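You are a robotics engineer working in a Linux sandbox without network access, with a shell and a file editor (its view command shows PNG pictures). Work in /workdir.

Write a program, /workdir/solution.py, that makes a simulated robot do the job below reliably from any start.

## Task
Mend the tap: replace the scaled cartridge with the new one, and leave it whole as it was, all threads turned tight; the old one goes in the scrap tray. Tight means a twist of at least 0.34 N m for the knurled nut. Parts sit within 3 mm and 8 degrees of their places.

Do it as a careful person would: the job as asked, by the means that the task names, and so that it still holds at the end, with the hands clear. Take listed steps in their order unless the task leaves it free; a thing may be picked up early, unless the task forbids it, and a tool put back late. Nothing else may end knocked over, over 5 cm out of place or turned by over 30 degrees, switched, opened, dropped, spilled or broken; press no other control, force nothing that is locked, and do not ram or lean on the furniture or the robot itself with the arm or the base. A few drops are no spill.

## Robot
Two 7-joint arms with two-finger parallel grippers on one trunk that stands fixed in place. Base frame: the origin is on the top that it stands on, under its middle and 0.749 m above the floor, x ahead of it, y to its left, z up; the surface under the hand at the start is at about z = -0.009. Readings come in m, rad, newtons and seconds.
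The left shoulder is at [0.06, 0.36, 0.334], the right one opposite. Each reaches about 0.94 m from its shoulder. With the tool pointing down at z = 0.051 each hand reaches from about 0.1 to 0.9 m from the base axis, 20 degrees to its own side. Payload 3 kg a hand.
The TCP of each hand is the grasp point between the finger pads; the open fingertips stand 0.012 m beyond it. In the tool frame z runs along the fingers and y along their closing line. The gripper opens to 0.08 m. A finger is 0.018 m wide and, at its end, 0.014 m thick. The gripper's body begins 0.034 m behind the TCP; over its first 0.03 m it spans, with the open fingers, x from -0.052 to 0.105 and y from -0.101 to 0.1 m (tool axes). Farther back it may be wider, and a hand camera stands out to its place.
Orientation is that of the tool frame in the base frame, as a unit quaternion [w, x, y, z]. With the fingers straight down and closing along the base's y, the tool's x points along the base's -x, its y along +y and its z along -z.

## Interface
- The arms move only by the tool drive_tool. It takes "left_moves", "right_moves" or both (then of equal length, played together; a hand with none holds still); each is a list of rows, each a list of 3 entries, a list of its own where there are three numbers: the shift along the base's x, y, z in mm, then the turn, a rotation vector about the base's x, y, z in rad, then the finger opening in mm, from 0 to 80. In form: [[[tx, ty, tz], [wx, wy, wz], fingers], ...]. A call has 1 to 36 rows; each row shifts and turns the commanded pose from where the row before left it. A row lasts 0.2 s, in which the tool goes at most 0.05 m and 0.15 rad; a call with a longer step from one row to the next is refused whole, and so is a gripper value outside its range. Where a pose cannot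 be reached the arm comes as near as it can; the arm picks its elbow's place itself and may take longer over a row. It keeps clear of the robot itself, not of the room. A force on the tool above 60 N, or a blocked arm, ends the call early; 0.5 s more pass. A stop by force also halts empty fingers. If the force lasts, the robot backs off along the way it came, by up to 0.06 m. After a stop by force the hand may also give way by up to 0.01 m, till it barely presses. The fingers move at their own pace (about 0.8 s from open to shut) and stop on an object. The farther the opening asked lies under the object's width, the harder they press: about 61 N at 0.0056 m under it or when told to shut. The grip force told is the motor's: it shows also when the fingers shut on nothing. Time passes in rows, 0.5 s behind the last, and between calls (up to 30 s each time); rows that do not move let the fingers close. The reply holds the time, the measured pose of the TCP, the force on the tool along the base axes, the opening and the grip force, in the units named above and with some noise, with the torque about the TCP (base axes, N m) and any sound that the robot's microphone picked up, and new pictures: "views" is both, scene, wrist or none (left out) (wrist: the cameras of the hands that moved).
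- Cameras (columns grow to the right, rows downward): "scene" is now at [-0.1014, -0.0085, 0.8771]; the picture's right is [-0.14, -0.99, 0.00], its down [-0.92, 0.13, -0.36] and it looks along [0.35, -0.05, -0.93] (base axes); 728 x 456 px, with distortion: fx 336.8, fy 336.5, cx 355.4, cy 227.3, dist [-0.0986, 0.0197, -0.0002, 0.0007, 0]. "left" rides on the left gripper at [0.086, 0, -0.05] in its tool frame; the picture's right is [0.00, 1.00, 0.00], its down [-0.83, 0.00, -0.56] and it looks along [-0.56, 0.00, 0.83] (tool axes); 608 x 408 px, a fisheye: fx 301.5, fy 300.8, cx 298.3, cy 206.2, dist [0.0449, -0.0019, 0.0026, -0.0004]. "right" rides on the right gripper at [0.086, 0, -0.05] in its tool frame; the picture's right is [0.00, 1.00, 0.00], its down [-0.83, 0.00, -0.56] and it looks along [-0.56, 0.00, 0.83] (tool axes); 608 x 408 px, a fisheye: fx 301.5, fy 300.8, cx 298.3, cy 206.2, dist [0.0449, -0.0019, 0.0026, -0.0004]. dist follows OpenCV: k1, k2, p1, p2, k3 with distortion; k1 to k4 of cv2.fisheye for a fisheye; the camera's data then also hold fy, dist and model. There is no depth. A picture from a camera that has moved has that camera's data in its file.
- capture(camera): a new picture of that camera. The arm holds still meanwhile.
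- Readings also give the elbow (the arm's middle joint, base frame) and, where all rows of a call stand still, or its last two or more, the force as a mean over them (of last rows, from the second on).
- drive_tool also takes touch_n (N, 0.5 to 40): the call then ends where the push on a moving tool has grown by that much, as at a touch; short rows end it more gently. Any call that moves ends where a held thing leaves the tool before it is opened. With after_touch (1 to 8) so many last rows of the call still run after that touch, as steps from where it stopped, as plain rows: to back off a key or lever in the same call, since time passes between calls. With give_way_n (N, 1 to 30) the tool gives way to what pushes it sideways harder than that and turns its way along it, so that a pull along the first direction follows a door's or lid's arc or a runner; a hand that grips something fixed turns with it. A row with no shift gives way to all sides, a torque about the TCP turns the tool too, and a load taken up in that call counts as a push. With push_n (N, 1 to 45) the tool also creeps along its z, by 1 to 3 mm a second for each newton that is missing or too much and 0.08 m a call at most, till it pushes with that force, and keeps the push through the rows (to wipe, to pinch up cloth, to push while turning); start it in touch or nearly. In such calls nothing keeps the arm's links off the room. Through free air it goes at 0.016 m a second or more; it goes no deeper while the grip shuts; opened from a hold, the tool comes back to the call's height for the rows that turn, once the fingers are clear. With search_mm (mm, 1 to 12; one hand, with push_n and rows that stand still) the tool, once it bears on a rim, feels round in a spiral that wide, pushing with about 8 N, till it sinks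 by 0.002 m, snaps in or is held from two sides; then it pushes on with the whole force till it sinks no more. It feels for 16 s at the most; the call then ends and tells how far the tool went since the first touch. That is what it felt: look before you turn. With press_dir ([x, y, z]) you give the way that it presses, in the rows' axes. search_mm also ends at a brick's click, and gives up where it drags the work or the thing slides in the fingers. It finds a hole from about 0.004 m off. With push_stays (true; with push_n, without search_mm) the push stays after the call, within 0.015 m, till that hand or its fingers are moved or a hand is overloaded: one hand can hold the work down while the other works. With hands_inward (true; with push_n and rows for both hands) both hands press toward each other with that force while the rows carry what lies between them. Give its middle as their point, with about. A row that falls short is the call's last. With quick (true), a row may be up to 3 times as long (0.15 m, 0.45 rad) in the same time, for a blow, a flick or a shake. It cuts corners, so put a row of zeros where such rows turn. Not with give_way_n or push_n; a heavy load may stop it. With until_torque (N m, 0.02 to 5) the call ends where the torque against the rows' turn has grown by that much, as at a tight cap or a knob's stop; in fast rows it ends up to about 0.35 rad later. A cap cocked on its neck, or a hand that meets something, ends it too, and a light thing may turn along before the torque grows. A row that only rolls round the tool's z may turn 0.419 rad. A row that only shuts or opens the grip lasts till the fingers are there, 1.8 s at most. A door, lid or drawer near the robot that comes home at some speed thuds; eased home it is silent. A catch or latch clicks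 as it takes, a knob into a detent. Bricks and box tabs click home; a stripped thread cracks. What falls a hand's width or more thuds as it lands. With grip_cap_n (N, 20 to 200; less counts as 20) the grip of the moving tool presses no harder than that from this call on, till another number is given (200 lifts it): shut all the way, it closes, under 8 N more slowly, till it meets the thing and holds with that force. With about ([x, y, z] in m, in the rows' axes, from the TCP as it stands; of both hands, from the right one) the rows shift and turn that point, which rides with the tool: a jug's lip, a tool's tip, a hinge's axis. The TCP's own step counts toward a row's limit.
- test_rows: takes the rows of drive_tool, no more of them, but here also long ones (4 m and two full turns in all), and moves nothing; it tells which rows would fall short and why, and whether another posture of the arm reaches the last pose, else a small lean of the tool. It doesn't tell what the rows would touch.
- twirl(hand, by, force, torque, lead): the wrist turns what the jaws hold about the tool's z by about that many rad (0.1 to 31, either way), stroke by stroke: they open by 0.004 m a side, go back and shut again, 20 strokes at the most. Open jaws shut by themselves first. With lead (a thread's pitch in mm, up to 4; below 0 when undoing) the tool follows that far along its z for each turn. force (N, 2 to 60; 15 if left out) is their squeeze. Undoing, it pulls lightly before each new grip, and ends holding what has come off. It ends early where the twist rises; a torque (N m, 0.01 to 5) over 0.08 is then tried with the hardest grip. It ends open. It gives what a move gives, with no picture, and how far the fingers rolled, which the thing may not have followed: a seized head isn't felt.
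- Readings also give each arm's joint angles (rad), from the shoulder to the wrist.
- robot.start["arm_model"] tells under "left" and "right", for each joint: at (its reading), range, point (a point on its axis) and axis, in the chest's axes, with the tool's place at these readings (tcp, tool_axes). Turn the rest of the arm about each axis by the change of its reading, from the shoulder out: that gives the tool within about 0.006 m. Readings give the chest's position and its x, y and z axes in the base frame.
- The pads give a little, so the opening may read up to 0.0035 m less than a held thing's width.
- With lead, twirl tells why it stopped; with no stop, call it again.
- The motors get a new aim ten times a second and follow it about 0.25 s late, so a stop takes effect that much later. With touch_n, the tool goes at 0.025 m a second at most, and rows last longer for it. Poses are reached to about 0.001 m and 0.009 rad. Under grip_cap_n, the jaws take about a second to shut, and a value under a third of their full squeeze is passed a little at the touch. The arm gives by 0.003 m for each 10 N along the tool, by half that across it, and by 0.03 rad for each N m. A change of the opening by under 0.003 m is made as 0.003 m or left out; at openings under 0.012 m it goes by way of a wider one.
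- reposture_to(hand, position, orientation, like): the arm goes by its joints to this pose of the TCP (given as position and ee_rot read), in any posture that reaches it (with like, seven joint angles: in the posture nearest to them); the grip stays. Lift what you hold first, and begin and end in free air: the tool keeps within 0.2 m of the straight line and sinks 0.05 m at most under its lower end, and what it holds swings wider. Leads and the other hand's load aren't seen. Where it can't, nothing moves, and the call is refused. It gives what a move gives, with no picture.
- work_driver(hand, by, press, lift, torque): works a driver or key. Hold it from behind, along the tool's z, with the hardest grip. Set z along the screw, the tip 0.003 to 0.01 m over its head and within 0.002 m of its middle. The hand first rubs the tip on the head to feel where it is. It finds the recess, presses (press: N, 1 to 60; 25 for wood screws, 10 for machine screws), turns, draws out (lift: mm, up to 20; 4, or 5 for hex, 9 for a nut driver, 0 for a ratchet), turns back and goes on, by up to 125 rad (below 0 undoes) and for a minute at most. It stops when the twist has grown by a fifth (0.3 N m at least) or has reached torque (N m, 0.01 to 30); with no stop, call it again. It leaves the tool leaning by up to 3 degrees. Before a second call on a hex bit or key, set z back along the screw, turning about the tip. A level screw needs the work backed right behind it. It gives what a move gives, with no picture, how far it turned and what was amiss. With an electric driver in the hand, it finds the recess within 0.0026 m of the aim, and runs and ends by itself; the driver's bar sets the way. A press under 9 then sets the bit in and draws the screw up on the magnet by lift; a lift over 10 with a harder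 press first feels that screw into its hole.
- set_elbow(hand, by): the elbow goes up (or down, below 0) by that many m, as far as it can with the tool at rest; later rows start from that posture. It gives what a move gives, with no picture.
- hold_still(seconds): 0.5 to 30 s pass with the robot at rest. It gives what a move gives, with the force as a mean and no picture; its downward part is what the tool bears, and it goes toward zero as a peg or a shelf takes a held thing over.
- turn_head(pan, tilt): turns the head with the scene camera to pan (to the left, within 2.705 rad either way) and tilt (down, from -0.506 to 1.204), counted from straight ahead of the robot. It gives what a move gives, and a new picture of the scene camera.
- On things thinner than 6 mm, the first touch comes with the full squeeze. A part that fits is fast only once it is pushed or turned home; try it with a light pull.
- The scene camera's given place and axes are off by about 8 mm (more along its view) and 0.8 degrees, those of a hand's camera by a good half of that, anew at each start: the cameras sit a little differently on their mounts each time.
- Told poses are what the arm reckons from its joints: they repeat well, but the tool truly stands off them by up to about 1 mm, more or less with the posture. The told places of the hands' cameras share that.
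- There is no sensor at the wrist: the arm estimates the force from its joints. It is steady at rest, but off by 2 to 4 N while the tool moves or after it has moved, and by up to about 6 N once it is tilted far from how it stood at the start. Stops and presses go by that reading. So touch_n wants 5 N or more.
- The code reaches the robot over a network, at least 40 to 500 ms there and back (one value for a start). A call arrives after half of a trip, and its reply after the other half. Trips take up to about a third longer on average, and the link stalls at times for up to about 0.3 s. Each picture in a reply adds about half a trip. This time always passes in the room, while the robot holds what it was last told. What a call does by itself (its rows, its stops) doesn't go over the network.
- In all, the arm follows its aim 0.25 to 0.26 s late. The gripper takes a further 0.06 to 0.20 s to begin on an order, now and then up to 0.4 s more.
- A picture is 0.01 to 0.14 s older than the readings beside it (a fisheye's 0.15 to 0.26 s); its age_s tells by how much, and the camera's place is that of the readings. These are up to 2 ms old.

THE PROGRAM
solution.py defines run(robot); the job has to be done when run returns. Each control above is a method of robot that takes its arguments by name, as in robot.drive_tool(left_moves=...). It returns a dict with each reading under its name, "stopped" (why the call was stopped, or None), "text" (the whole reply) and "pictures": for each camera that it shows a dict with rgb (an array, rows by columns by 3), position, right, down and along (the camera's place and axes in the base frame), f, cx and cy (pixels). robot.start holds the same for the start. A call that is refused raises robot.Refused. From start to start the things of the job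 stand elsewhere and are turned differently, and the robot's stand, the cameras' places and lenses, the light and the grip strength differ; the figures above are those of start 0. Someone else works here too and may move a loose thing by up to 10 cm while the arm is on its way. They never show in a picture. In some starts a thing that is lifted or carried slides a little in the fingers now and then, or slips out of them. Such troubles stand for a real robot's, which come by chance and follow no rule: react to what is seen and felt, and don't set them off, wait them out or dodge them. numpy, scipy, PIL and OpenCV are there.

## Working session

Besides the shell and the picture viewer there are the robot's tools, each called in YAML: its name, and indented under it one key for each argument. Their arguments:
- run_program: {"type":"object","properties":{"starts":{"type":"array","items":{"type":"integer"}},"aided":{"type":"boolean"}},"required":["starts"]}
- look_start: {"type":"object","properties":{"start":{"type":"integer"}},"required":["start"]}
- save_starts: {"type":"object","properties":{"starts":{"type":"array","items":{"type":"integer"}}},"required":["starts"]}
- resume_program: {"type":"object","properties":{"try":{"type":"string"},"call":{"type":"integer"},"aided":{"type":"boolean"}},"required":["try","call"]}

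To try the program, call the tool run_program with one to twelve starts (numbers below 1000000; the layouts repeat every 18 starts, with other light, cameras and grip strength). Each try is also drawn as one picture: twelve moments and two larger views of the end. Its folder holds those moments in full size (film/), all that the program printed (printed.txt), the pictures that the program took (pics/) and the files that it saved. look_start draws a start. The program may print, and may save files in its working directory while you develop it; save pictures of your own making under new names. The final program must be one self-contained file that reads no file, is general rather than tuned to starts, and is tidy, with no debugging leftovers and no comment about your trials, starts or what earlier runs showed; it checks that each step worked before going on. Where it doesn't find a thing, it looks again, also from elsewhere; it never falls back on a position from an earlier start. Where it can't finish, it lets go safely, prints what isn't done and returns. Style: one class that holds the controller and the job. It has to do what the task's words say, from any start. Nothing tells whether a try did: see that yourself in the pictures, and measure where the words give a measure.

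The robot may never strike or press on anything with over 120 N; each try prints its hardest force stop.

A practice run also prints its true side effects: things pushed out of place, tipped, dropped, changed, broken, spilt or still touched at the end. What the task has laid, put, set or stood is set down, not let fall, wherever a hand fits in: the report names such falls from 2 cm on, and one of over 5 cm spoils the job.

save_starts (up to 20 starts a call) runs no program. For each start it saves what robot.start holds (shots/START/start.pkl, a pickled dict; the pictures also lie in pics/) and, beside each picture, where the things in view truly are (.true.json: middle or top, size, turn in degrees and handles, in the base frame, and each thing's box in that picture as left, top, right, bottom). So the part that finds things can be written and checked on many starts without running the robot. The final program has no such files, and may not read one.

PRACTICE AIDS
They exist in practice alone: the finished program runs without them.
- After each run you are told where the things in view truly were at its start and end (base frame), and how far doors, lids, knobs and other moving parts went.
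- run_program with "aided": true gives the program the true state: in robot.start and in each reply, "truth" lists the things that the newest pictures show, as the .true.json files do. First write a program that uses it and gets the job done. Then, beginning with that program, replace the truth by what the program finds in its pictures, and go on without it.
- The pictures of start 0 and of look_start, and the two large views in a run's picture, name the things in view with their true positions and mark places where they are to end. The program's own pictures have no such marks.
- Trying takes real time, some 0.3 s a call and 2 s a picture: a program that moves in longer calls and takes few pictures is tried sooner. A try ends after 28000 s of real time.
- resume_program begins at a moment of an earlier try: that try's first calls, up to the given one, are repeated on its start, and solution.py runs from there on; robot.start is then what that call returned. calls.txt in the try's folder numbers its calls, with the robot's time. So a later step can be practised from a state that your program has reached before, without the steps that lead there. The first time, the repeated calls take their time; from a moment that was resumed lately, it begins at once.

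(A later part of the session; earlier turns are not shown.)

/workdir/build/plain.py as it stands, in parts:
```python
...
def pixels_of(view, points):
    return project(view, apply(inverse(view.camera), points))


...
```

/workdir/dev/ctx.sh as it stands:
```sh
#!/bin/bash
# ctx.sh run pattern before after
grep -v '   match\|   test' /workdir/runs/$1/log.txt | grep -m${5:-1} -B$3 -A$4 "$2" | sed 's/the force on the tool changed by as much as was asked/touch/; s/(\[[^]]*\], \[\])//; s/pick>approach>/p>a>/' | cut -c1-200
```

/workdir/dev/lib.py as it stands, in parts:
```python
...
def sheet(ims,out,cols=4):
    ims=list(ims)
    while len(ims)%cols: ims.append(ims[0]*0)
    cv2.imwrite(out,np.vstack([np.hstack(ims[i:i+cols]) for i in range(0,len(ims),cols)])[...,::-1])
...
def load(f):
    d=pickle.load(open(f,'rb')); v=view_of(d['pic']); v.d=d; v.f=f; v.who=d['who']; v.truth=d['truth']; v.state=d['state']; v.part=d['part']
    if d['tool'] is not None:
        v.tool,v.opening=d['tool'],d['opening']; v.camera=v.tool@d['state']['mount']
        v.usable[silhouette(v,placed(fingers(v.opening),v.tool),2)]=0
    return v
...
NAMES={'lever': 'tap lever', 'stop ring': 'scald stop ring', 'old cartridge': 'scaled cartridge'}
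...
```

```bash
cd /workdir && dev/ctx.sh 037_start1 " 232.8 pick>look" 0 60 | cut -c1-170
```

```text
 232.8 pick>look [604.8, -221.7, 19.5] h122.8 l20.1 F[1.1, -2.2, 1.1] Tz0.18 w50.5 
 234.7 pick>take>rise>move [605.2, -221.6, 36.2] h122.8 l20.1 F[0.2, -1.8, 0.4] Tz-0.16 w50.5 
 235.9 lift_clear>rise>move [605.3, -221.3, 48.8] h122.7 l20.0 F[1.3, -1.0, 0.5] Tz0.07 w50.5 
 241.3 set_down>carry_over>travel [363.5, -79.6, 79.2] h139.8 l19.9 F[0.8, -1.7, 1.3] Tz0.18 w50.5 
 242.3 set_down>carry_over>look [363.4, -79.7, 79.5] h139.8 l19.9 F[0.4, -1.9, 1.1] Tz0.20 w50.5 
   fit v30 dome cover 0.37 [376.6, -90.7, 77.7, -173.0, 89.9] ('TRUE', [0.359, -0.077, 0.077], 0.049, -130.0, 90)
   fit v30 dome cover 0.37 [376.6, -90.7, 77.7, -173.6, 89.9] ('TRUE', [0.359, -0.077, 0.077], 0.049, -130.0, 90)
   fit v30 dome cover 0.53 [376.0, -90.3, 76.8, 177.0, 89.9] ('TRUE', [0.359, -0.077, 0.077], 0.049, -130.0, 90)
   GRIP dome cover moved [-0.  0.  0.] turned [-0.  0. -0.]
 244.2 set_down>travel [363.8, -80.2, 69.5] h140.1 l20.2 F[-0.3, -3.3, 0.8] Tz0.18 w50.5 
 247.5 set_down>lower>move [364.1, -80.4, 33.2] h140.1 l20.2 F[0.8, -1.8, 0.1] Tz0.17 w50.5 
 250.7 set_down>lower>move [363.8, -80.3, 19.6] h140.1 l20.2 F[0.3, -1.4, 0.5] Tz0.24 w50.5 ['stopped in row 12 : touch']
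 251.9 set_down>leave>let_go>set_fingers [363.7, -80.3, 19.6] h140.1 l20.2 F[0.5, -1.5, 0.4] Tz0.24 w75.6 
 252.9 set_down>leave>look [363.7, -80.3, 19.6] h140.1 l20.2 F[0.5, -1.4, 0.2] Tz0.24 w75.6 
   fit v31 dome cover 0.23 [357.6, -80.3, -7.9, 140.0, 0.0] ('TRUE', [0.361, -0.076, 0.017], -0.012, -130.0, 90)
   fit v31 dome cover 0.49 [378.0, -90.1, 18.0, -40.3, 90.0] ('TRUE', [0.361, -0.076, 0.017], -0.012, -130.0, 90)
   fit v31 dome cover 0.21 [356.1, -75.8, 37.5, -40.0, 180.0] ('TRUE', [0.361, -0.076, 0.017], -0.012, -130.0, 90)
 255.6 set_down>leave>rise>move [364.1, -80.2, 81.3] h140.1 l20.1 F[0.4, -2.4, -0.8] Tz0.09 w75.6 
 256.6 set_down>leave>look [364.2, -80.3, 81.1] h140.1 l20.2 F[0.4, -2.4, -0.8] Tz0.09 w75.6 
   fit v32 dome cover 0.27 [356.3, -77.9, -7.9, 139.7, 0.0] ('TRUE', [0.361, -0.076, 0.017], -0.012, -130.0, 90)
   fit v32 dome cover 0.43 [378.2, -90.7, 17.7, -40.6, 90.0] ('TRUE', [0.361, -0.076, 0.017], -0.012, -130.0, 90)
   fit v32 dome cover 0.20 [366.5, -75.8, 37.5, -40.3, 180.0] ('TRUE', [0.361, -0.076, 0.017], -0.012, -130.0, 90)
Trouble: the dome cover does not stand on the table
 259.0 approach>go_above>travel [364.6, -79.0, 83.1] h139.0 l31.3 F[-0.9, -1.7, 1.5] Tz0.17 w75.6 
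 260.0 approach>look [364.1, -79.0, 82.9] h139.0 l31.3 F[-1.0, -1.9, 1.5] Tz0.24 w75.6 
   fit v33 dome cover 0.27 [354.4, -75.4, -7.9, 139.3, 0.0] ('TRUE', [0.361, -0.076, 0.017], -0.012, -130.0, 90)
   fit v33 dome cover 0.33 [357.5, -81.7, 17.7, -125.5, 90.1] ('TRUE', [0.361, -0.076, 0.017], -0.012, -130.0, 90)
   fit v33 dome cover 0.32 [367.0, -78.1, 37.5, -40.7, 180.0] ('TRUE', [0.361, -0.076, 0.017], -0.012, -130.0, 90)
   fit v33 dome cover 0.30 [355.7, -76.6, -7.9, 139.3, 0.0] ('TRUE', [0.361, -0.076, 0.017], -0.012, -130.0, 90)
   fit v33 dome cover 0.39 [379.2, -88.6, 17.7, -39.8, 90.1] ('TRUE', [0.361, -0.076, 0.017], -0.012, -130.0, 90)
   fit v33 dome cover 0.32 [367.0, -78.0, 37.5, -40.7, 180.0] ('TRUE', [0.361, -0.076, 0.017], -0.012, -130.0, 90)
 266.0 approach>search>lookouts>travel [421.4, -61.9, 254.8] h33.8 l28.4 F[0.0, -1.4, -1.1] Tz-0.11 w79.9 
 266.9 approach>search>lookouts>look [421.5, -62.1, 254.5] h34.0 l28.5 F[0.1, -1.2, -1.0] Tz-0.10 w79.9 
   fit v34 dome cover 0.42 [354.0, -80.7, -7.9, 139.3, 0.0] ('TRUE', [0.361, -0.076, 0.017], -0.012, -130.0, 90)
   fit v34 dome cover 0.39 [371.1, -59.2, 17.7, -126.6, 90.0] ('TRUE', [0.361, -0.076, 0.017], -0.012, -130.0, 90)
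   fit v34 dome cover 0.28 [364.8, -77.6, 37.5, -40.7, 180.0] ('TRUE', [0.361, -0.076, 0.017], -0.012, -130.0, 90)
   fit v34 dome cover 0.46 [364.3, -68.7, -7.9, 139.3, 0.0] ('TRUE', [0.361, -0.076, 0.017], -0.012, -130.0, 90)
   fit v34 dome cover 0.58 [375.9, -94.4, 17.7, 139.9, 90.0] ('TRUE', [0.361, -0.076, 0.017], -0.012, -130.0, 90)
   fit v34 dome cover 0.29 [364.7, -76.2, 37.5, -40.7, 180.0] ('TRUE', [0.361, -0.076, 0.017], -0.012, -130.0, 90)
   fit v34 dome cover 0.18 [103.5, 16.2, -7.9, 139.3, 0.0] ('TRUE', [0.361, -0.076, 0.017], -0.012, -130.0, 90)
   fit v34 dome cover 0.24 [116.8, 6.0, 17.7, -58.1, 90.0] ('TRUE', [0.361, -0.076, 0.017], -0.012, -130.0, 90)
   fit v34 dome cover 0.16 [108.1, 32.4, 37.5, -40.7, 180.0] ('TRUE', [0.361, -0.076, 0.017], -0.012, -130.0, 90)
 273.6 approach>go_above>travel [363.1, -83.8, 82.5] h139.8 l31.9 F[-0.3, -3.0, 2.7] Tz0.22 w75.9 
 274.6 approach>look [362.7, -83.6, 82.5] h139.9 l31.6 F[0.3, -3.6, 2.4] Tz0.17 w75.9 
   fit v35 dome cover 0.30 [356.0, -76.7, -7.8, 139.9, 0.0] ('TRUE', [0.361, -0.076, 0.017], -0.012, -130.0, 90)
   fit v35 dome cover 0.41 [357.7, -82.2, 17.7, 54.9, 89.9] ('TRUE', [0.361, -0.076, 0.017], -0.012, -130.0, 90)
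   fit v35 dome cover 0.30 [366.7, -78.5, 37.5, -40.1, 179.9] ('TRUE', [0.361, -0.076, 0.017], -0.012, -130.0, 90)
 279.1 approach>go_above>travel [367.8, -66.9, 82.9] h54.5 l43.1 F[0.5, -1.3, 1.1] Tz0.09 w75.9 
 280.1 approach>look [367.8, -66.9, 82.8] h54.8 l43.1 F[0.8, -1.4, 1.1] Tz0.07 w75.9 
   fit v36 dome cover 0.29 [353.0, -76.8, -7.9, 54.9, 0.0] ('TRUE', [0.361, -0.076, 0.017], -0.012, -130.0, 90)
   fit v36 dome cover 0.41 [377.9, -55.4, 17.7, -129.6, 90.0] ('TRUE', [0.361, -0.076, 0.017], -0.012, -130.0, 90)
   fit v36 dome cover 0.20 [364.0, -79.7, 37.4, -125.1, 180.0] ('TRUE', [0.361, -0.076, 0.017], -0.012, -130.0, 90)
 283.3 approach>go_above>travel [365.8, -70.5, 81.5] h50.3 l11.3 F[0.8, -0.9, -1.8] Tz0.08 w75.9 
 284.3 approach>look [366.0, -70.4, 81.8] h50.3 l11.3 F[0.3, -0.8, -1.1] Tz0.11 w75.9 
   fit v37 dome cover 0.25 [365.7, -75.6, -7.9, -129.7, 0.0] ('TRUE', [0.361, -0.076, 0.017], -0.012, -130.0, 90)
   fit v37 dome cover 0.45 [378.0, -90.9, 17.5, -40.2, 90.0] ('TRUE', [0.361, -0.076, 0.017], -0.012, -130.0, 90)
   fit v37 dome cover 0.21 [362.7, -78.5, 37.4, 50.3, 180.0] ('TRUE', [0.361, -0.076, 0.017], -0.012, -130.0, 90)
 289.2 approach>go_above>travel [364.1, -78.6, 81.1] h140.0 l31.6 F[-0.5, -1.3, 1.7] Tz-0.03 w75.9 
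 290.3 approach>look [364.2, -78.7, 81.1] h139.9 l31.6 F[-0.7, -1.4, 1.8] Tz-0.01 w75.9 
   fit v38 dome cover 0.24 [355.8, -78.7, -7.9, 139.9, 0.1] ('TRUE', [0.361, -0.076, 0.017], -0.012, -130.0, 90)
   fit v38 dome cover 0.35 [357.5, -81.8, 17.7, -125.4, 90.0] ('TRUE', [0.361, -0.076, 0.017], -0.012, -130.0, 90)
```

```bash
cd /workdir && cat dev/lib.py dev/t3.py dev/after.py; cat dev/t10.py | head -40
```

```text
import sys,glob,pickle,json,time,os
exec(compile(''.join(open(f).read() for f in sorted(glob.glob('/workdir/src/*.py'))),'/workdir/build/plain.py','exec'))
np.set_printoptions(precision=2,suppress=True,linewidth=190)
def sheet(ims,out,cols=4):
    ims=list(ims)
    while len(ims)%cols: ims.append(ims[0]*0)
    cv2.imwrite(out,np.vstack([np.hstack(ims[i:i+cols]) for i in range(0,len(ims),cols)])[...,::-1])
def overlay(v,shape,T,covers=(),size=320,pad=14,text=''):
    P=visible_edges(v,shape,T,covers)[0]; p=pixels_of(v,apply(T,P)) if len(P) else np.array([[0,0],[608,408.]])
    c=(p.min(0)+p.max(0))/2; k=size/((p.max(0)-p.min(0)).max()+2*pad); k=-k if v.lens['model']=='fisheye' else k
    A=np.array([[k,0,size/2-k*c[0]],[0,k,size/2-k*c[1]]]); im=cv2.warpAffine(np.asarray(v.lens['rgb']),A,(size,size),flags=cv2.INTER_CUBIC)
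    for q in p@A[:,:2].T+A[:,2]: cv2.circle(im,(int(q[0]*16),int(q[1]*16)),12,(0,255,0),-1,cv2.LINE_AA,4)
    cv2.putText(im,text,(2,12),0,0.42,(255,255,0),1,cv2.LINE_AA)
    return im
def P6(T): return np.r_[T[:3,3],np.degrees([yaw_of(T),lean_of(T)])]
def load(f):
    d=pickle.load(open(f,'rb')); v=view_of(d['pic']); v.d=d; v.f=f; v.who=d['who']; v.truth=d['truth']; v.state=d['state']; v.part=d['part']
    if d['tool'] is not None:
        v.tool,v.opening=d['tool'],d['opening']; v.camera=v.tool@d['state']['mount']
        v.usable[silhouette(v,placed(fingers(v.opening),v.tool),2)]=0
    return v
def who(f): return pickle.load(open(f,'rb'))['who']
def files(run): return sorted(glob.glob(f'/workdir/runs/{run}/v*.pkl'))
def last_state(run): return pickle.load(open(files(run)[-1],'rb'))['state']
def draw(v,items,k=1.0):
    im=cv2.resize(np.asarray(v.lens['rgb']),None,fx=k,fy=k,interpolation=cv2.INTER_CUBIC)
    for P,col in items:
        if len(P):
            for q in (pixels_of(v,P)+0.5)*k-0.5: cv2.circle(im,(int(q[0]*16),int(q[1]*16)),12,col,-1,cv2.LINE_AA,4)
    return np.ascontiguousarray(im[::-1,::-1]) if v.lens['model']=='fisheye' else im
NAMES={'lever': 'tap lever', 'stop ring': 'scald stop ring', 'old cartridge': 'scaled cartridge'}
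ORDER=['lever','dome cover','stop ring','knurled nut','old cartridge','new cartridge']
GOOD=['018_start1','018_start2']+[f'019_start{s}' for s in (0,3,4,6,7,8,17)]
def index(runs):
    out=[]
    for run in runs:
        c=f'/workdir/runs/{run}/index.pk'
        if not os.path.exists(c):
            L=[]
            for f in files(run):
                d=pickle.load(open(f,'rb')); d.pop('pic'); d['state'].pop('room',0); d['state'].pop('top',0); L.append(dict(d,f=f,run=run))
            pickle.dump(L,open(c,'wb'))
        out+=pickle.load(open(c,'rb'))
    return out
def part_of(name,scale): return parts_at(scale)[ORDER.index(name)]
def true_pose(truth,name,scale):
    t=truth.get(NAMES.get(name,name))
    if not t: return None
    c=np.array(t['centre'])*1000; off={'lever':(34,0,17),'dome cover':(0,0,22.5),'stop ring':(0,0,4.25),'knurled nut':(0,0,13.6)}.get(name,(0,0,38.7))
    return pose(c,(0,0,np.radians(t['yaw'])))@pose(turn=(0,np.radians(t['tilt'])*(name=='lever'),0))@pose(-np.array(off)*scale)
exec(open('dev/lib.py').read())
def job_of(f):
    v=load(f); j=TapMender(Record(start=None)); st=v.state
    for k in st: k!='parts' and setattr(j,k,st[k])
    j.place_tap(j.site,j.scale)
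    if j.top is None or j.top.shape!=MAP.shape[:2] or int(f.split('/')[-2][:3])<33:
        sc=next(x for x in map(load,files(f.split('/')[-2])[:4]) if x.lens['model']!='fisheye'); t=table_map(sc,j.site[2,3])
        j.room=MAP_STEP * cv2.distanceTransform(cv2.medianBlur(t.bare.astype(np.uint8), 3), cv2.DIST_L2, 5); j.top,j.wall=find_table(j.room)
    for p,(T,w) in zip(j.parts,st['parts']): p.pose,p.where=T,w
    j.held=next((p for p in j.parts if p.where=='hand'),None)
    return j,v
if __name__=='__main__':
    j,v=job_of('runs/019_start0/v054.pkl'); print(v.who,j.held.name,P6(j.leaflet),P6(j.tray),[(p.name,p.where,P6(p.pose)) for p in j.parts])
    for h in (0,30,60,100,150,200,250,300):
        T=raised(v.tool,h); print(h,j.is_clear([T],50,13), distance(placed(LEAFLET,j.leaflet),apply(T,skin(HAND,14))).min())
        w=wrist_of(T); print(w, distance(placed(LEAFLET,j.leaflet),w))
# first views after each slip, with truth
exec(open('dev/lib.py').read())
import re
ims=[]
for run in sorted(glob.glob('runs/'+sys.argv[1]),key=lambda r:int(r.split('start')[1])):
    L=open(run+'/log.txt').read()
    for m in re.finditer(r'the ([a-z ]+) slipped out',L):
        ns=sorted(set(map(int,re.findall(r' v(\d+) ',L[m.end():]))))[:6]
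        for n in ns:
            v=load(run+'/v%03d.pkl'%n); t=v.truth.get(NAMES.get(m[1],m[1]))
            if t:
                c=np.array(t['centre'])*1000; p=pixels_of(v,c[None])[0]; k=-1.6*np.linalg.norm(c-v.camera[:3,3])/200
                A=np.array([[k,0,160-k*p[0]],[0,k,160-k*p[1]]]); im=cv2.warpAffine(np.asarray(v.lens['rgb']),A,(320,320),flags=cv2.INTER_CUBIC)
                cv2.putText(im,f"{run[9:]} v{n} {m[1][:7]} t{t['tilt']} z{c[2]:.0f}",(2,12),0,0.45,(255,255,0),1,cv2.LINE_AA); ims.append(im); break
sheet(ims,'/tmp/after.png',5)
__name__='x'
exec(open('dev/t3.py').read())
class Done(Exception): pass
def case(run,n,name,where=None):
    j,v=job_of(f'runs/{run}/v{n:03d}.pkl'); p=j.parts[ORDER.index(name)]; j.attempt=1; j.measured=lambda: v.tool; t=v.truth[NAMES.get(name,name)]; c=np.array(t['centre'])*1000
    t0=time.time()
    if where=='tap': p.where='tap'; m,T=j.fit_on_tap(p,v)
    else: m,T=j.fit_on_ground(p,v,c,20); p.where=j.ground_at(c)[0]
    p.pose=T; print(run,n,name,p.where,'merit %.2f'%m,'err',middle_of(p)-c,'lean %.0f/%d'%(np.degrees(lean_of(T)),t['tilt']),'%.1fs'%(time.time()-t0))
    G=list(j.grips(p)); print('    grips',[(round(g.width),round(g.opening),round(np.degrees(roll_of(g.tool))),round(180-np.degrees(lean_of(g.tool))),round(180-np.degrees(lean_of(g.in_hand))),[round(np.degrees(lean_of(s))) for s in j.stances(p,g)]) for g in G[:6]],len(G))
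    if not G:
        def travel(a,o,on): print('    drag',P6(on[0]),on[1][:3,3]-on[0][:3,3],all(map(within_reach,[a,*on]))); raise Done
        j.travel=travel; t0=time.time()
        try: j.pull_free(p); print('    no drag')
        except Done: pass
        print('    %.1fs'%(time.time()-t0))
O,N='old cartridge','new cartridge'
for a in [('036_start0',31,O),('036_start1',37,O),('036_start2',30,O,'tap'),('036_start3',45,N),('036_start5',36,O,'tap'),('036_start6',45,N),('036_start6',60,'stop ring'),('036_start7',36,O),('036_start8',31,O),('036_start10',30,O,'tap'),('036_start11',43,N),('035_start23',38,N)]:
    try: case(*a)
    except KeyError as e: print(a,'no truth')
```

```bash
cd /workdir && cat > dev/crops.py <<'E'
# crops.py run name n0 n1 ... : crops round the true part
exec(open('dev/lib.py').read())
ims=[]
for spec in sys.argv[1:]:
    run,name,ns=spec.split(':')
    for n in map(int,ns.split(',')):
        v=load(f'runs/{run}/v{n:03d}.pkl'); t=v.truth.get(NAMES.get(name,name))
        if not t: continue
        c=np.array(t['centre'])*1000; p=pixels_of(v,c[None])[0]; k=-2.0*np.linalg.norm(c-v.camera[:3,3])/200
        A=np.array([[k,0,150-k*p[0]],[0,k,150-k*p[1]]]); im=cv2.warpAffine(np.asarray(v.lens['rgb']),A,(300,300),flags=cv2.INTER_CUBIC)
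        cv2.putText(im,f"{run[9:]} v{n} {name[:7]} t{t['tilt']} z{c[2]:.0f}",(2,12),0,0.45,(255,255,0),1,cv2.LINE_AA); ims.append(im)
sheet(ims,'/tmp/crops.png',5)
E
python3 dev/crops.py '037_start1:dome cover:26,27,28,31,32,33,34,35,36,37' && python3 dev/after.py '037*'
```

```text
(no output)
```

View /tmp/crops.png

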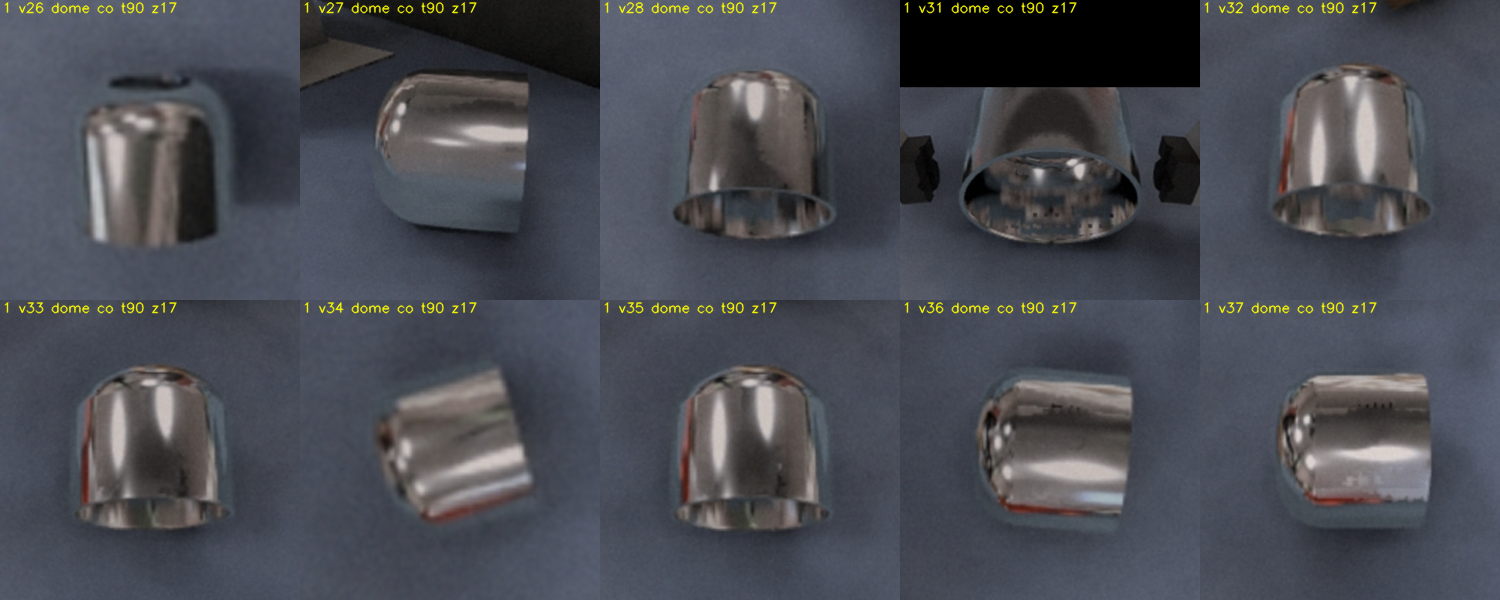

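View /tmp/after.png

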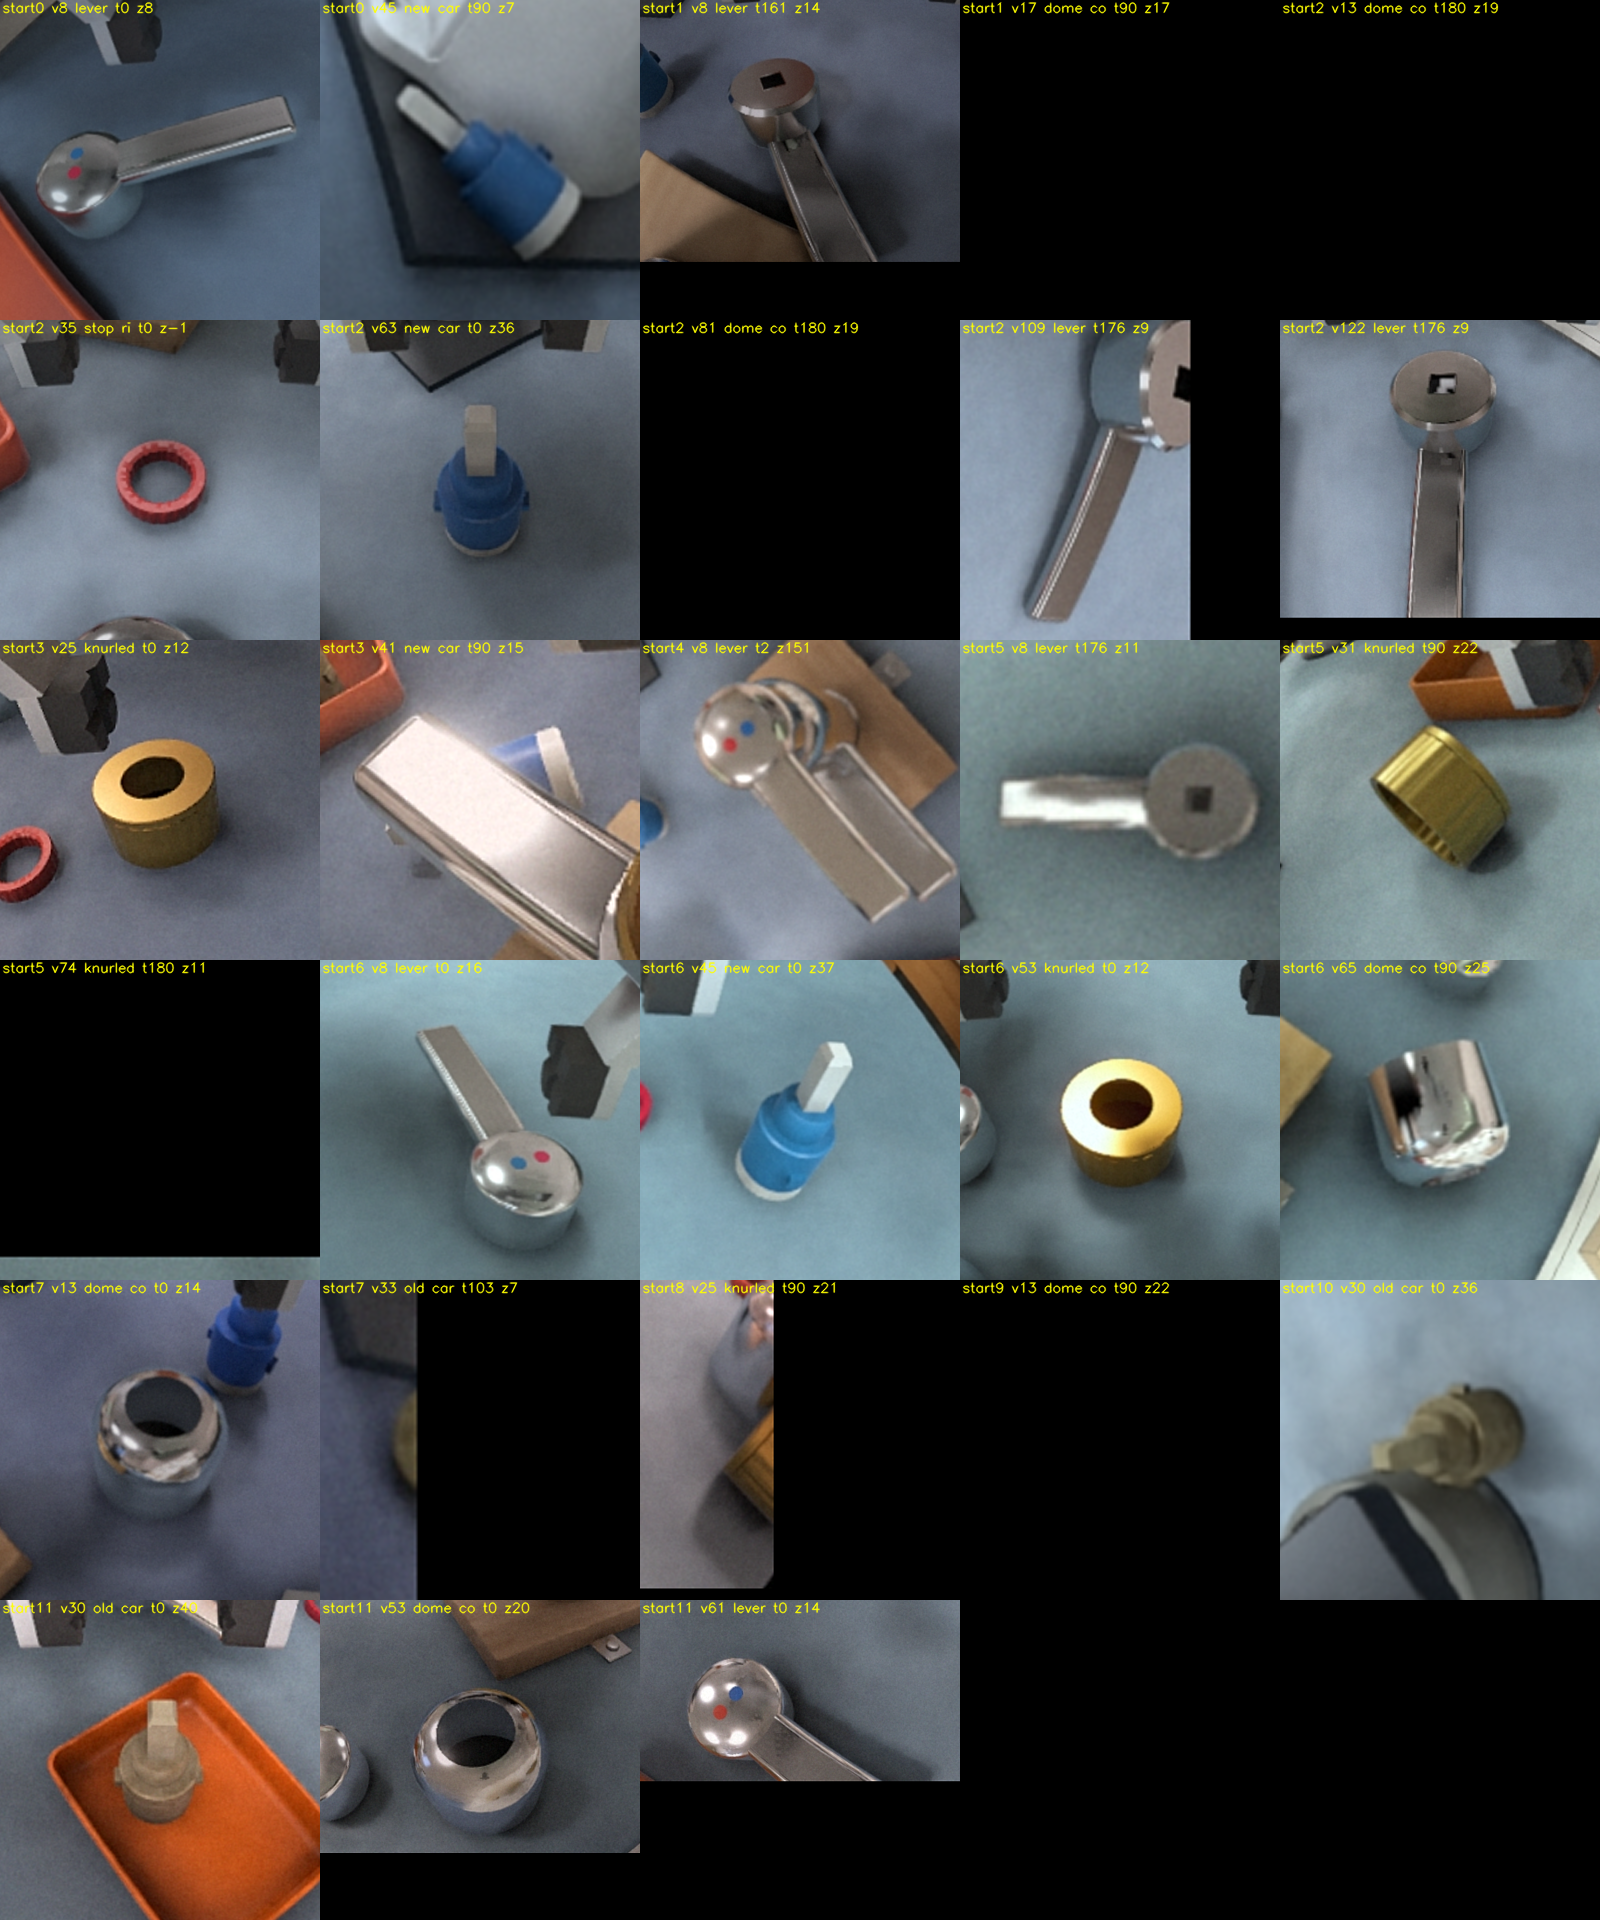

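```bash
cd /workdir && dev/ctx.sh 037_start5 "DROP ('lever" 0 62 | grep -v "   fit" | cut -c1-200 | head -42; echo ======; dev/ctx.sh 037_start7 "DROP ('old" 0 400 | grep -v "   fit\|lookouts" | cut -c1-200 | head -40; grep "   test" runs/037_start7/log.txt | cut -c1-260 | sed -n '5p;50p;500p;2000p'
```

```text
DROP ('lever', 0) 6 of 19
  65.5 set_down>carry_over>travel [301.6, 173.6, 198.7] h158.5 l0.1 F[0.0, 0.7, -0.2] Tz-0.09 w58.4 ([0.73, 0.302, 0.429, 2.068, -0.173, 0.805, -1.504], ['heard: thud'])
Trouble* 66 set_down>carry_over>travel heard: thud
  66.8 set_down>carry_over>travel [301.8, 173.5, 198.9] h158.4 l0.1 F[0.3, 0.9, -0.3] Tz-0.09 w0.0 
  68.2 set_down>carry_over>travel>let_go>set_fingers [301.8, 173.5, 198.8] h158.4 l0.1 F[0.4, 0.9, -0.3] Tz-0.09 w67.6 
Trouble: the lever slipped out of the fingers
  73.5 approach>lookouts>travel [329.1, 216.8, 255.0] h58.9 l28.6 F[-0.7, 0.4, 0.7] Tz-0.14 w79.8 
  74.4 approach>lookouts>look [329.1, 216.8, 254.8] h59.2 l28.5 F[-0.4, 0.5, 0.7] Tz-0.15 w79.8 
  87.8 pull_free>travel [316.5, 166.2, 83.0] h-159.2 l0.5 F[0.8, -0.1, -0.3] Tz-0.07 w0.0 
  93.0 pull_free>lower>move [316.4, 166.6, 37.8] h-159.2 l0.2 F[0.0, -0.5, -0.5] Tz0.08 w0.0 
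  96.0 pull_free>move [334.0, 208.5, 10.1] h-159.2 l0.1 F[0.9, 0.8, -0.2] Tz-0.13 w0.0 ['stopped in row 12 : the force on the tool passed its limit at 62 N (the readings are from after the stop)']
Trouble* 96 pull_free>move stopped in row 12 : the force on the tool passed its limit at 62 N (the readings are from after the stop)
  97.4 pull_free>rise>move [334.3, 208.3, 50.3] h-159.2 l0.0 F[-0.4, -1.0, -0.3] Tz-0.27 w0.0 
Trouble: the hand could not get at the lever
 102.6 approach>go_above>travel [334.1, 208.2, 76.8] h122.6 l0.3 F[0.7, -0.4, -0.8] Tz-0.14 w68.1 
 103.5 approach>look [334.0, 207.9, 76.7] h122.6 l0.3 F[1.2, -0.8, -0.9] Tz-0.14 w68.1 
 109.1 approach>search>lookouts>travel [361.7, 251.4, 254.6] h57.4 l28.7 F[-0.1, -0.5, 1.2] Tz-0.03 w80.0 
 109.9 approach>search>lookouts>look [361.7, 251.4, 254.8] h57.5 l28.6 F[-0.1, -0.7, 1.1] Tz-0.03 w80.0 
 118.8 pull_free>travel [272.1, 246.7, 85.9] h58.3 l11.9 F[0.2, -0.4, 0.3] Tz0.09 w0.0 
 124.2 pull_free>lower>move [272.5, 247.7, 41.5] h58.4 l11.0 F[-0.2, -1.1, 3.5] Tz0.10 w0.0 
 128.1 pull_free>move [351.5, 259.6, 41.1] h58.4 l10.9 F[-2.2, 0.2, 8.1] Tz-0.02 w0.0 
 129.5 pull_free>rise>move [351.9, 257.8, 76.8] h58.5 l11.2 F[0.3, 0.2, -0.5] Tz-0.14 w0.0 
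Trouble: the hand could not get at the lever
 133.9 approach>go_above>travel [351.7, 259.6, 77.4] h-34.2 l0.3 F[0.7, -0.2, -1.4] Tz-0.25 w68.3 
 134.7 approach>look [351.7, 259.5, 77.3] h-34.0 l0.2 F[0.9, -0.2, -1.6] Tz-0.25 w68.3 
 136.2 pick>move [350.9, 257.5, 69.4] h-35.2 l0.3 F[0.0, 0.6, -1.0] Tz0.07 w68.3 
 140.7 pick>lower>move [352.0, 258.5, 14.1] h-35.4 l0.2 F[0.8, -0.5, 0.2] Tz0.07 w68.3 
 142.4 pick>set_fingers [351.9, 258.4, 13.8] h-35.4 l0.2 F[0.8, -0.2, 0.1] Tz0.06 w44.4 
   grip force 55.4
 143.2 pick>look [351.9, 258.4, 13.8] h-35.4 l0.2 F[0.7, -0.4, 0.1] Tz0.06 w44.4 
 144.7 pick>take>rise>move [351.4, 258.0, 29.4] h-35.4 l0.2 F[-0.1, -0.2, -2.8] Tz-0.28 w44.4 
 145.8 lift_clear>rise>move [351.2, 257.9, 44.1] h-35.4 l0.2 F[0.1, 0.1, -4.1] Tz-0.28 w44.4 
 154.1 set_down>carry_over>travel [331.2, 223.4, 103.4] h-160.1 l0.3 F[0.6, -0.2, -2.0] Tz-0.09 w44.4 
 154.9 set_down>carry_over>travel [331.2, 223.5, 73.1] h-160.1 l0.3 F[0.5, 0.2, -3.5] Tz-0.02 w44.4 
 155.7 set_down>carry_over>look [331.1, 223.2, 73.2] h-160.1 l0.2 F[0.7, -0.2, -3.6] Tz-0.02 w44.4 
   GRIP lever moved [2.45 0.05 3.09] turned [ -0.05 -21.73   0.05]
 157.6 set_down>travel [328.5, 222.8, 65.1] h-159.6 l22.0 F[0.8, 1.2, -4.0] Tz-0.06 w44.4 
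 161.4 set_down>lower>move [322.9, 227.4, 52.7] h-159.9 l21.8 F[0.1, 0.4, -5.3] Tz-0.15 w44.4 ['the right forearm leant on something, up to 67 N', 'hardest press of base, trunk or arm so far: 66 N', '
Trouble* 161 set_down>lower>move the right forearm leant on something, up to 67 N
Trouble* 161 set_down>lower>move stopped in row 12 : the arm was blocked (forearm on something outside)
 164.4 set_down>lower>move [320.7, 228.3, 52.8] h-159.7 l22.0 F[1.8, 1.5, -4.0] Tz-0.20 w44.4 ['the right forearm leant on something, up to 69 N', 'hardest press of base, trunk or arm so far: 68 N', '
Trouble* 164 set_down>lower>move the right forearm leant on something, up to 69 N
======
DROP ('old cartridge', 0) 3 of 13
 353.0 set_down>carry_over>travel [217.9, -6.2, 189.0] h93.5 l0.1 F[0.4, 0.5, -0.6] Tz0.08 w24.1 
 354.3 set_down>carry_over>travel [217.6, -6.4, 189.3] h93.5 l0.1 F[0.4, 0.6, -0.1] Tz0.15 w0.0 
 355.9 set_down>carry_over>travel>let_go>set_fingers [217.6, -6.4, 189.3] h93.5 l0.1 F[0.4, 0.6, -0.2] Tz0.15 w34.0 
Trouble: the old cartridge slipped out of the fingers
 361.0 approach>go_above>travel [217.7, -6.7, 119.3] h-176.3 l20.3 F[0.1, 0.5, 0.3] Tz0.05 w21.1 
 361.9 approach>look [217.7, -6.9, 119.3] h-176.4 l20.3 F[0.0, 0.4, 0.2] Tz0.05 w21.1 
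 421.0 pull_free>travel [186.1, 297.1, 84.4] h124.1 l19.9 F[0.2, -1.1, -1.7] Tz-0.08 w0.0 
 426.4 pull_free>lower>move [186.2, 297.0, 45.5] h124.1 l20.4 F[-0.6, -1.3, -1.5] Tz-0.13 w0.0 ['stopped in row 23 : touch']
 428.8 pull_free>move [226.8, 304.5, 37.9] h124.0 l20.6 F[0.8, 2.1, 4.7] Tz-0.09 w0.0 
 430.4 pull_free>rise>move [225.4, 302.0, 73.1] h124.0 l20.1 F[-0.1, -1.3, -2.1] Tz-0.05 w0.0 
Trouble: the hand could not get at the old cartridge
 448.7 pull_free>travel [217.5, 305.8, 76.7] h133.2 l0.2 F[-0.1, -1.7, -1.1] Tz0.05 w0.0 
 454.0 pull_free>lower>move [217.7, 303.0, 36.2] h133.1 l0.2 F[-0.4, -0.6, -0.9] Tz-0.03 w0.0 ['stopped in row 23 : touch']
 456.2 pull_free>move [227.0, 326.3, 36.4] h133.3 l0.1 F[-0.4, -1.9, -0.6] Tz0.11 w0.0 ['stopped in row 7 : the force on the tool passed its limit at 60 N (the readings are from after the stop)']
Trouble* 456 pull_free>move stopped in row 7 : the force on the tool passed its limit at 60 N (the readings are from after the stop)
 457.7 pull_free>rise>move [227.4, 325.6, 76.1] h133.3 l0.1 F[-0.8, -1.4, -1.3] Tz0.05 w0.0 
Trouble: the hand could not get at the old cartridge
 476.9 pull_free>travel [224.5, 322.4, 76.3] h178.4 l0.0 F[0.0, -1.1, -0.1] Tz0.15 w0.0 
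 482.5 pull_free>lower>move [224.8, 323.1, 36.5] h178.9 l0.0 F[0.2, -1.3, 0.0] Tz0.03 w0.0 ['stopped in row 24 : touch']
 485.1 pull_free>move [240.3, 359.2, 36.5] h179.0 l0.1 F[-1.2, -5.7, 8.7] Tz0.08 w0.0 
 486.6 pull_free>rise>move [240.2, 359.7, 71.5] h178.9 l0.0 F[0.1, -0.5, -1.8] Tz0.12 w0.0 
Trouble: the hand could not get at the old cartridge
 505.2 pull_free>travel [237.2, 355.6, 75.7] h166.8 l0.1 F[-0.4, -0.8, -0.2] Tz0.17 w0.0 
 510.7 pull_free>lower>move [237.6, 355.3, 36.4] h166.8 l0.2 F[-0.3, -1.3, -0.1] Tz0.07 w0.0 ['stopped in row 24 : touch']
 513.1 pull_free>move [261.4, 387.1, 36.4] h166.8 l0.2 F[-0.5, -5.7, 9.3] Tz0.03 w0.0 
 514.7 pull_free>rise>move [261.2, 386.6, 71.6] h166.7 l0.2 F[-1.1, -0.1, -1.4] Tz-0.13 w0.0 
Trouble: the hand could not get at the old cartridge
 584.5 pull_free>travel [253.4, 384.4, 76.5] h131.7 l0.3 F[-0.5, -2.5, 0.6] Tz-0.10 w0.0 
 590.2 pull_free>lower>move [254.7, 384.1, 36.3] h132.2 l0.2 F[-0.7, -1.0, 0.4] Tz-0.03 w0.0 ['stopped in row 24 : touch']
 592.5 pull_free>move [291.0, 400.4, 38.8] h132.1 l0.5 F[-1.1, -1.1, 6.5] Tz0.06 w0.0 
 594.1 pull_free>rise>move [291.5, 398.9, 73.9] h132.1 l0.0 F[-0.2, -0.8, -1.9] Tz0.06 w0.0 
Trouble: the hand could not get at the old cartridge
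 598.8 straighten_arm>travel [253.7, 78.3, 369.1] h111.0 l0.5 F[-0.7, -0.9, -0.6] Tz-0.14 w0.0 
 603.6 straighten_arm>align_arm [253.8, 78.5, 369.4] h111.1 l0.5 F[-0.1, -0.1, -0.6] Tz0.05 w0.0 
 622.0 approach>go_above>travel [279.3, 437.6, 70.2] h106.8 l19.9 F[-0.4, -1.1, -1.0] Tz-0.06 w34.0 
 623.0 approach>look [279.3, 437.4, 70.0] h106.8 l19.9 F[-0.5, -1.3, -1.1] Tz-0.13 w34.0 
 660.9 approach>go_above>travel [259.4, 430.4, 67.3] h110.1 l11.7 F[-0.9, -0.4, -1.3] Tz-0.01 w34.3 
 661.9 approach>look [259.4, 430.0, 66.9] h110.0 l11.6 F[-1.0, -0.3, -1.8] Tz-0.01 w34.3 
 670.4 approach>go_above>travel [267.8, 402.9, 69.5] h109.0 l0.0 F[-0.5, -1.0, -0.2] Tz-0.17 w58.5 
   test approach>lookouts>travel>can_follow ['right hand would fall short: row 21, 22 (row 21: the arm would meet the other arm; short by 0.023 m and 0.052 rad; no clear posture reaches the last p']
   test approach>go_above>travel>can_follow ['right hand would fall short: row 11, 12 (row 11: the arm would meet the other arm; short by 0.033 m and 0.017 rad; another posture of the arm reaches ']
   test set_down>carry_over>travel>can_follow ['right hand would fall short: row 4 (row 4: the arm would meet the other arm; short by 0.029 m and 0.0 rad; another posture of the arm reaches the last']
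   test set_down>carry_over>travel>can_follow ['right hand would fall short: row 3, 4, 5, 6, 7, 8 (row 3: the arm would meet the other arm; short by 0.03 m and 0.0 rad; another posture of the arm re']
```

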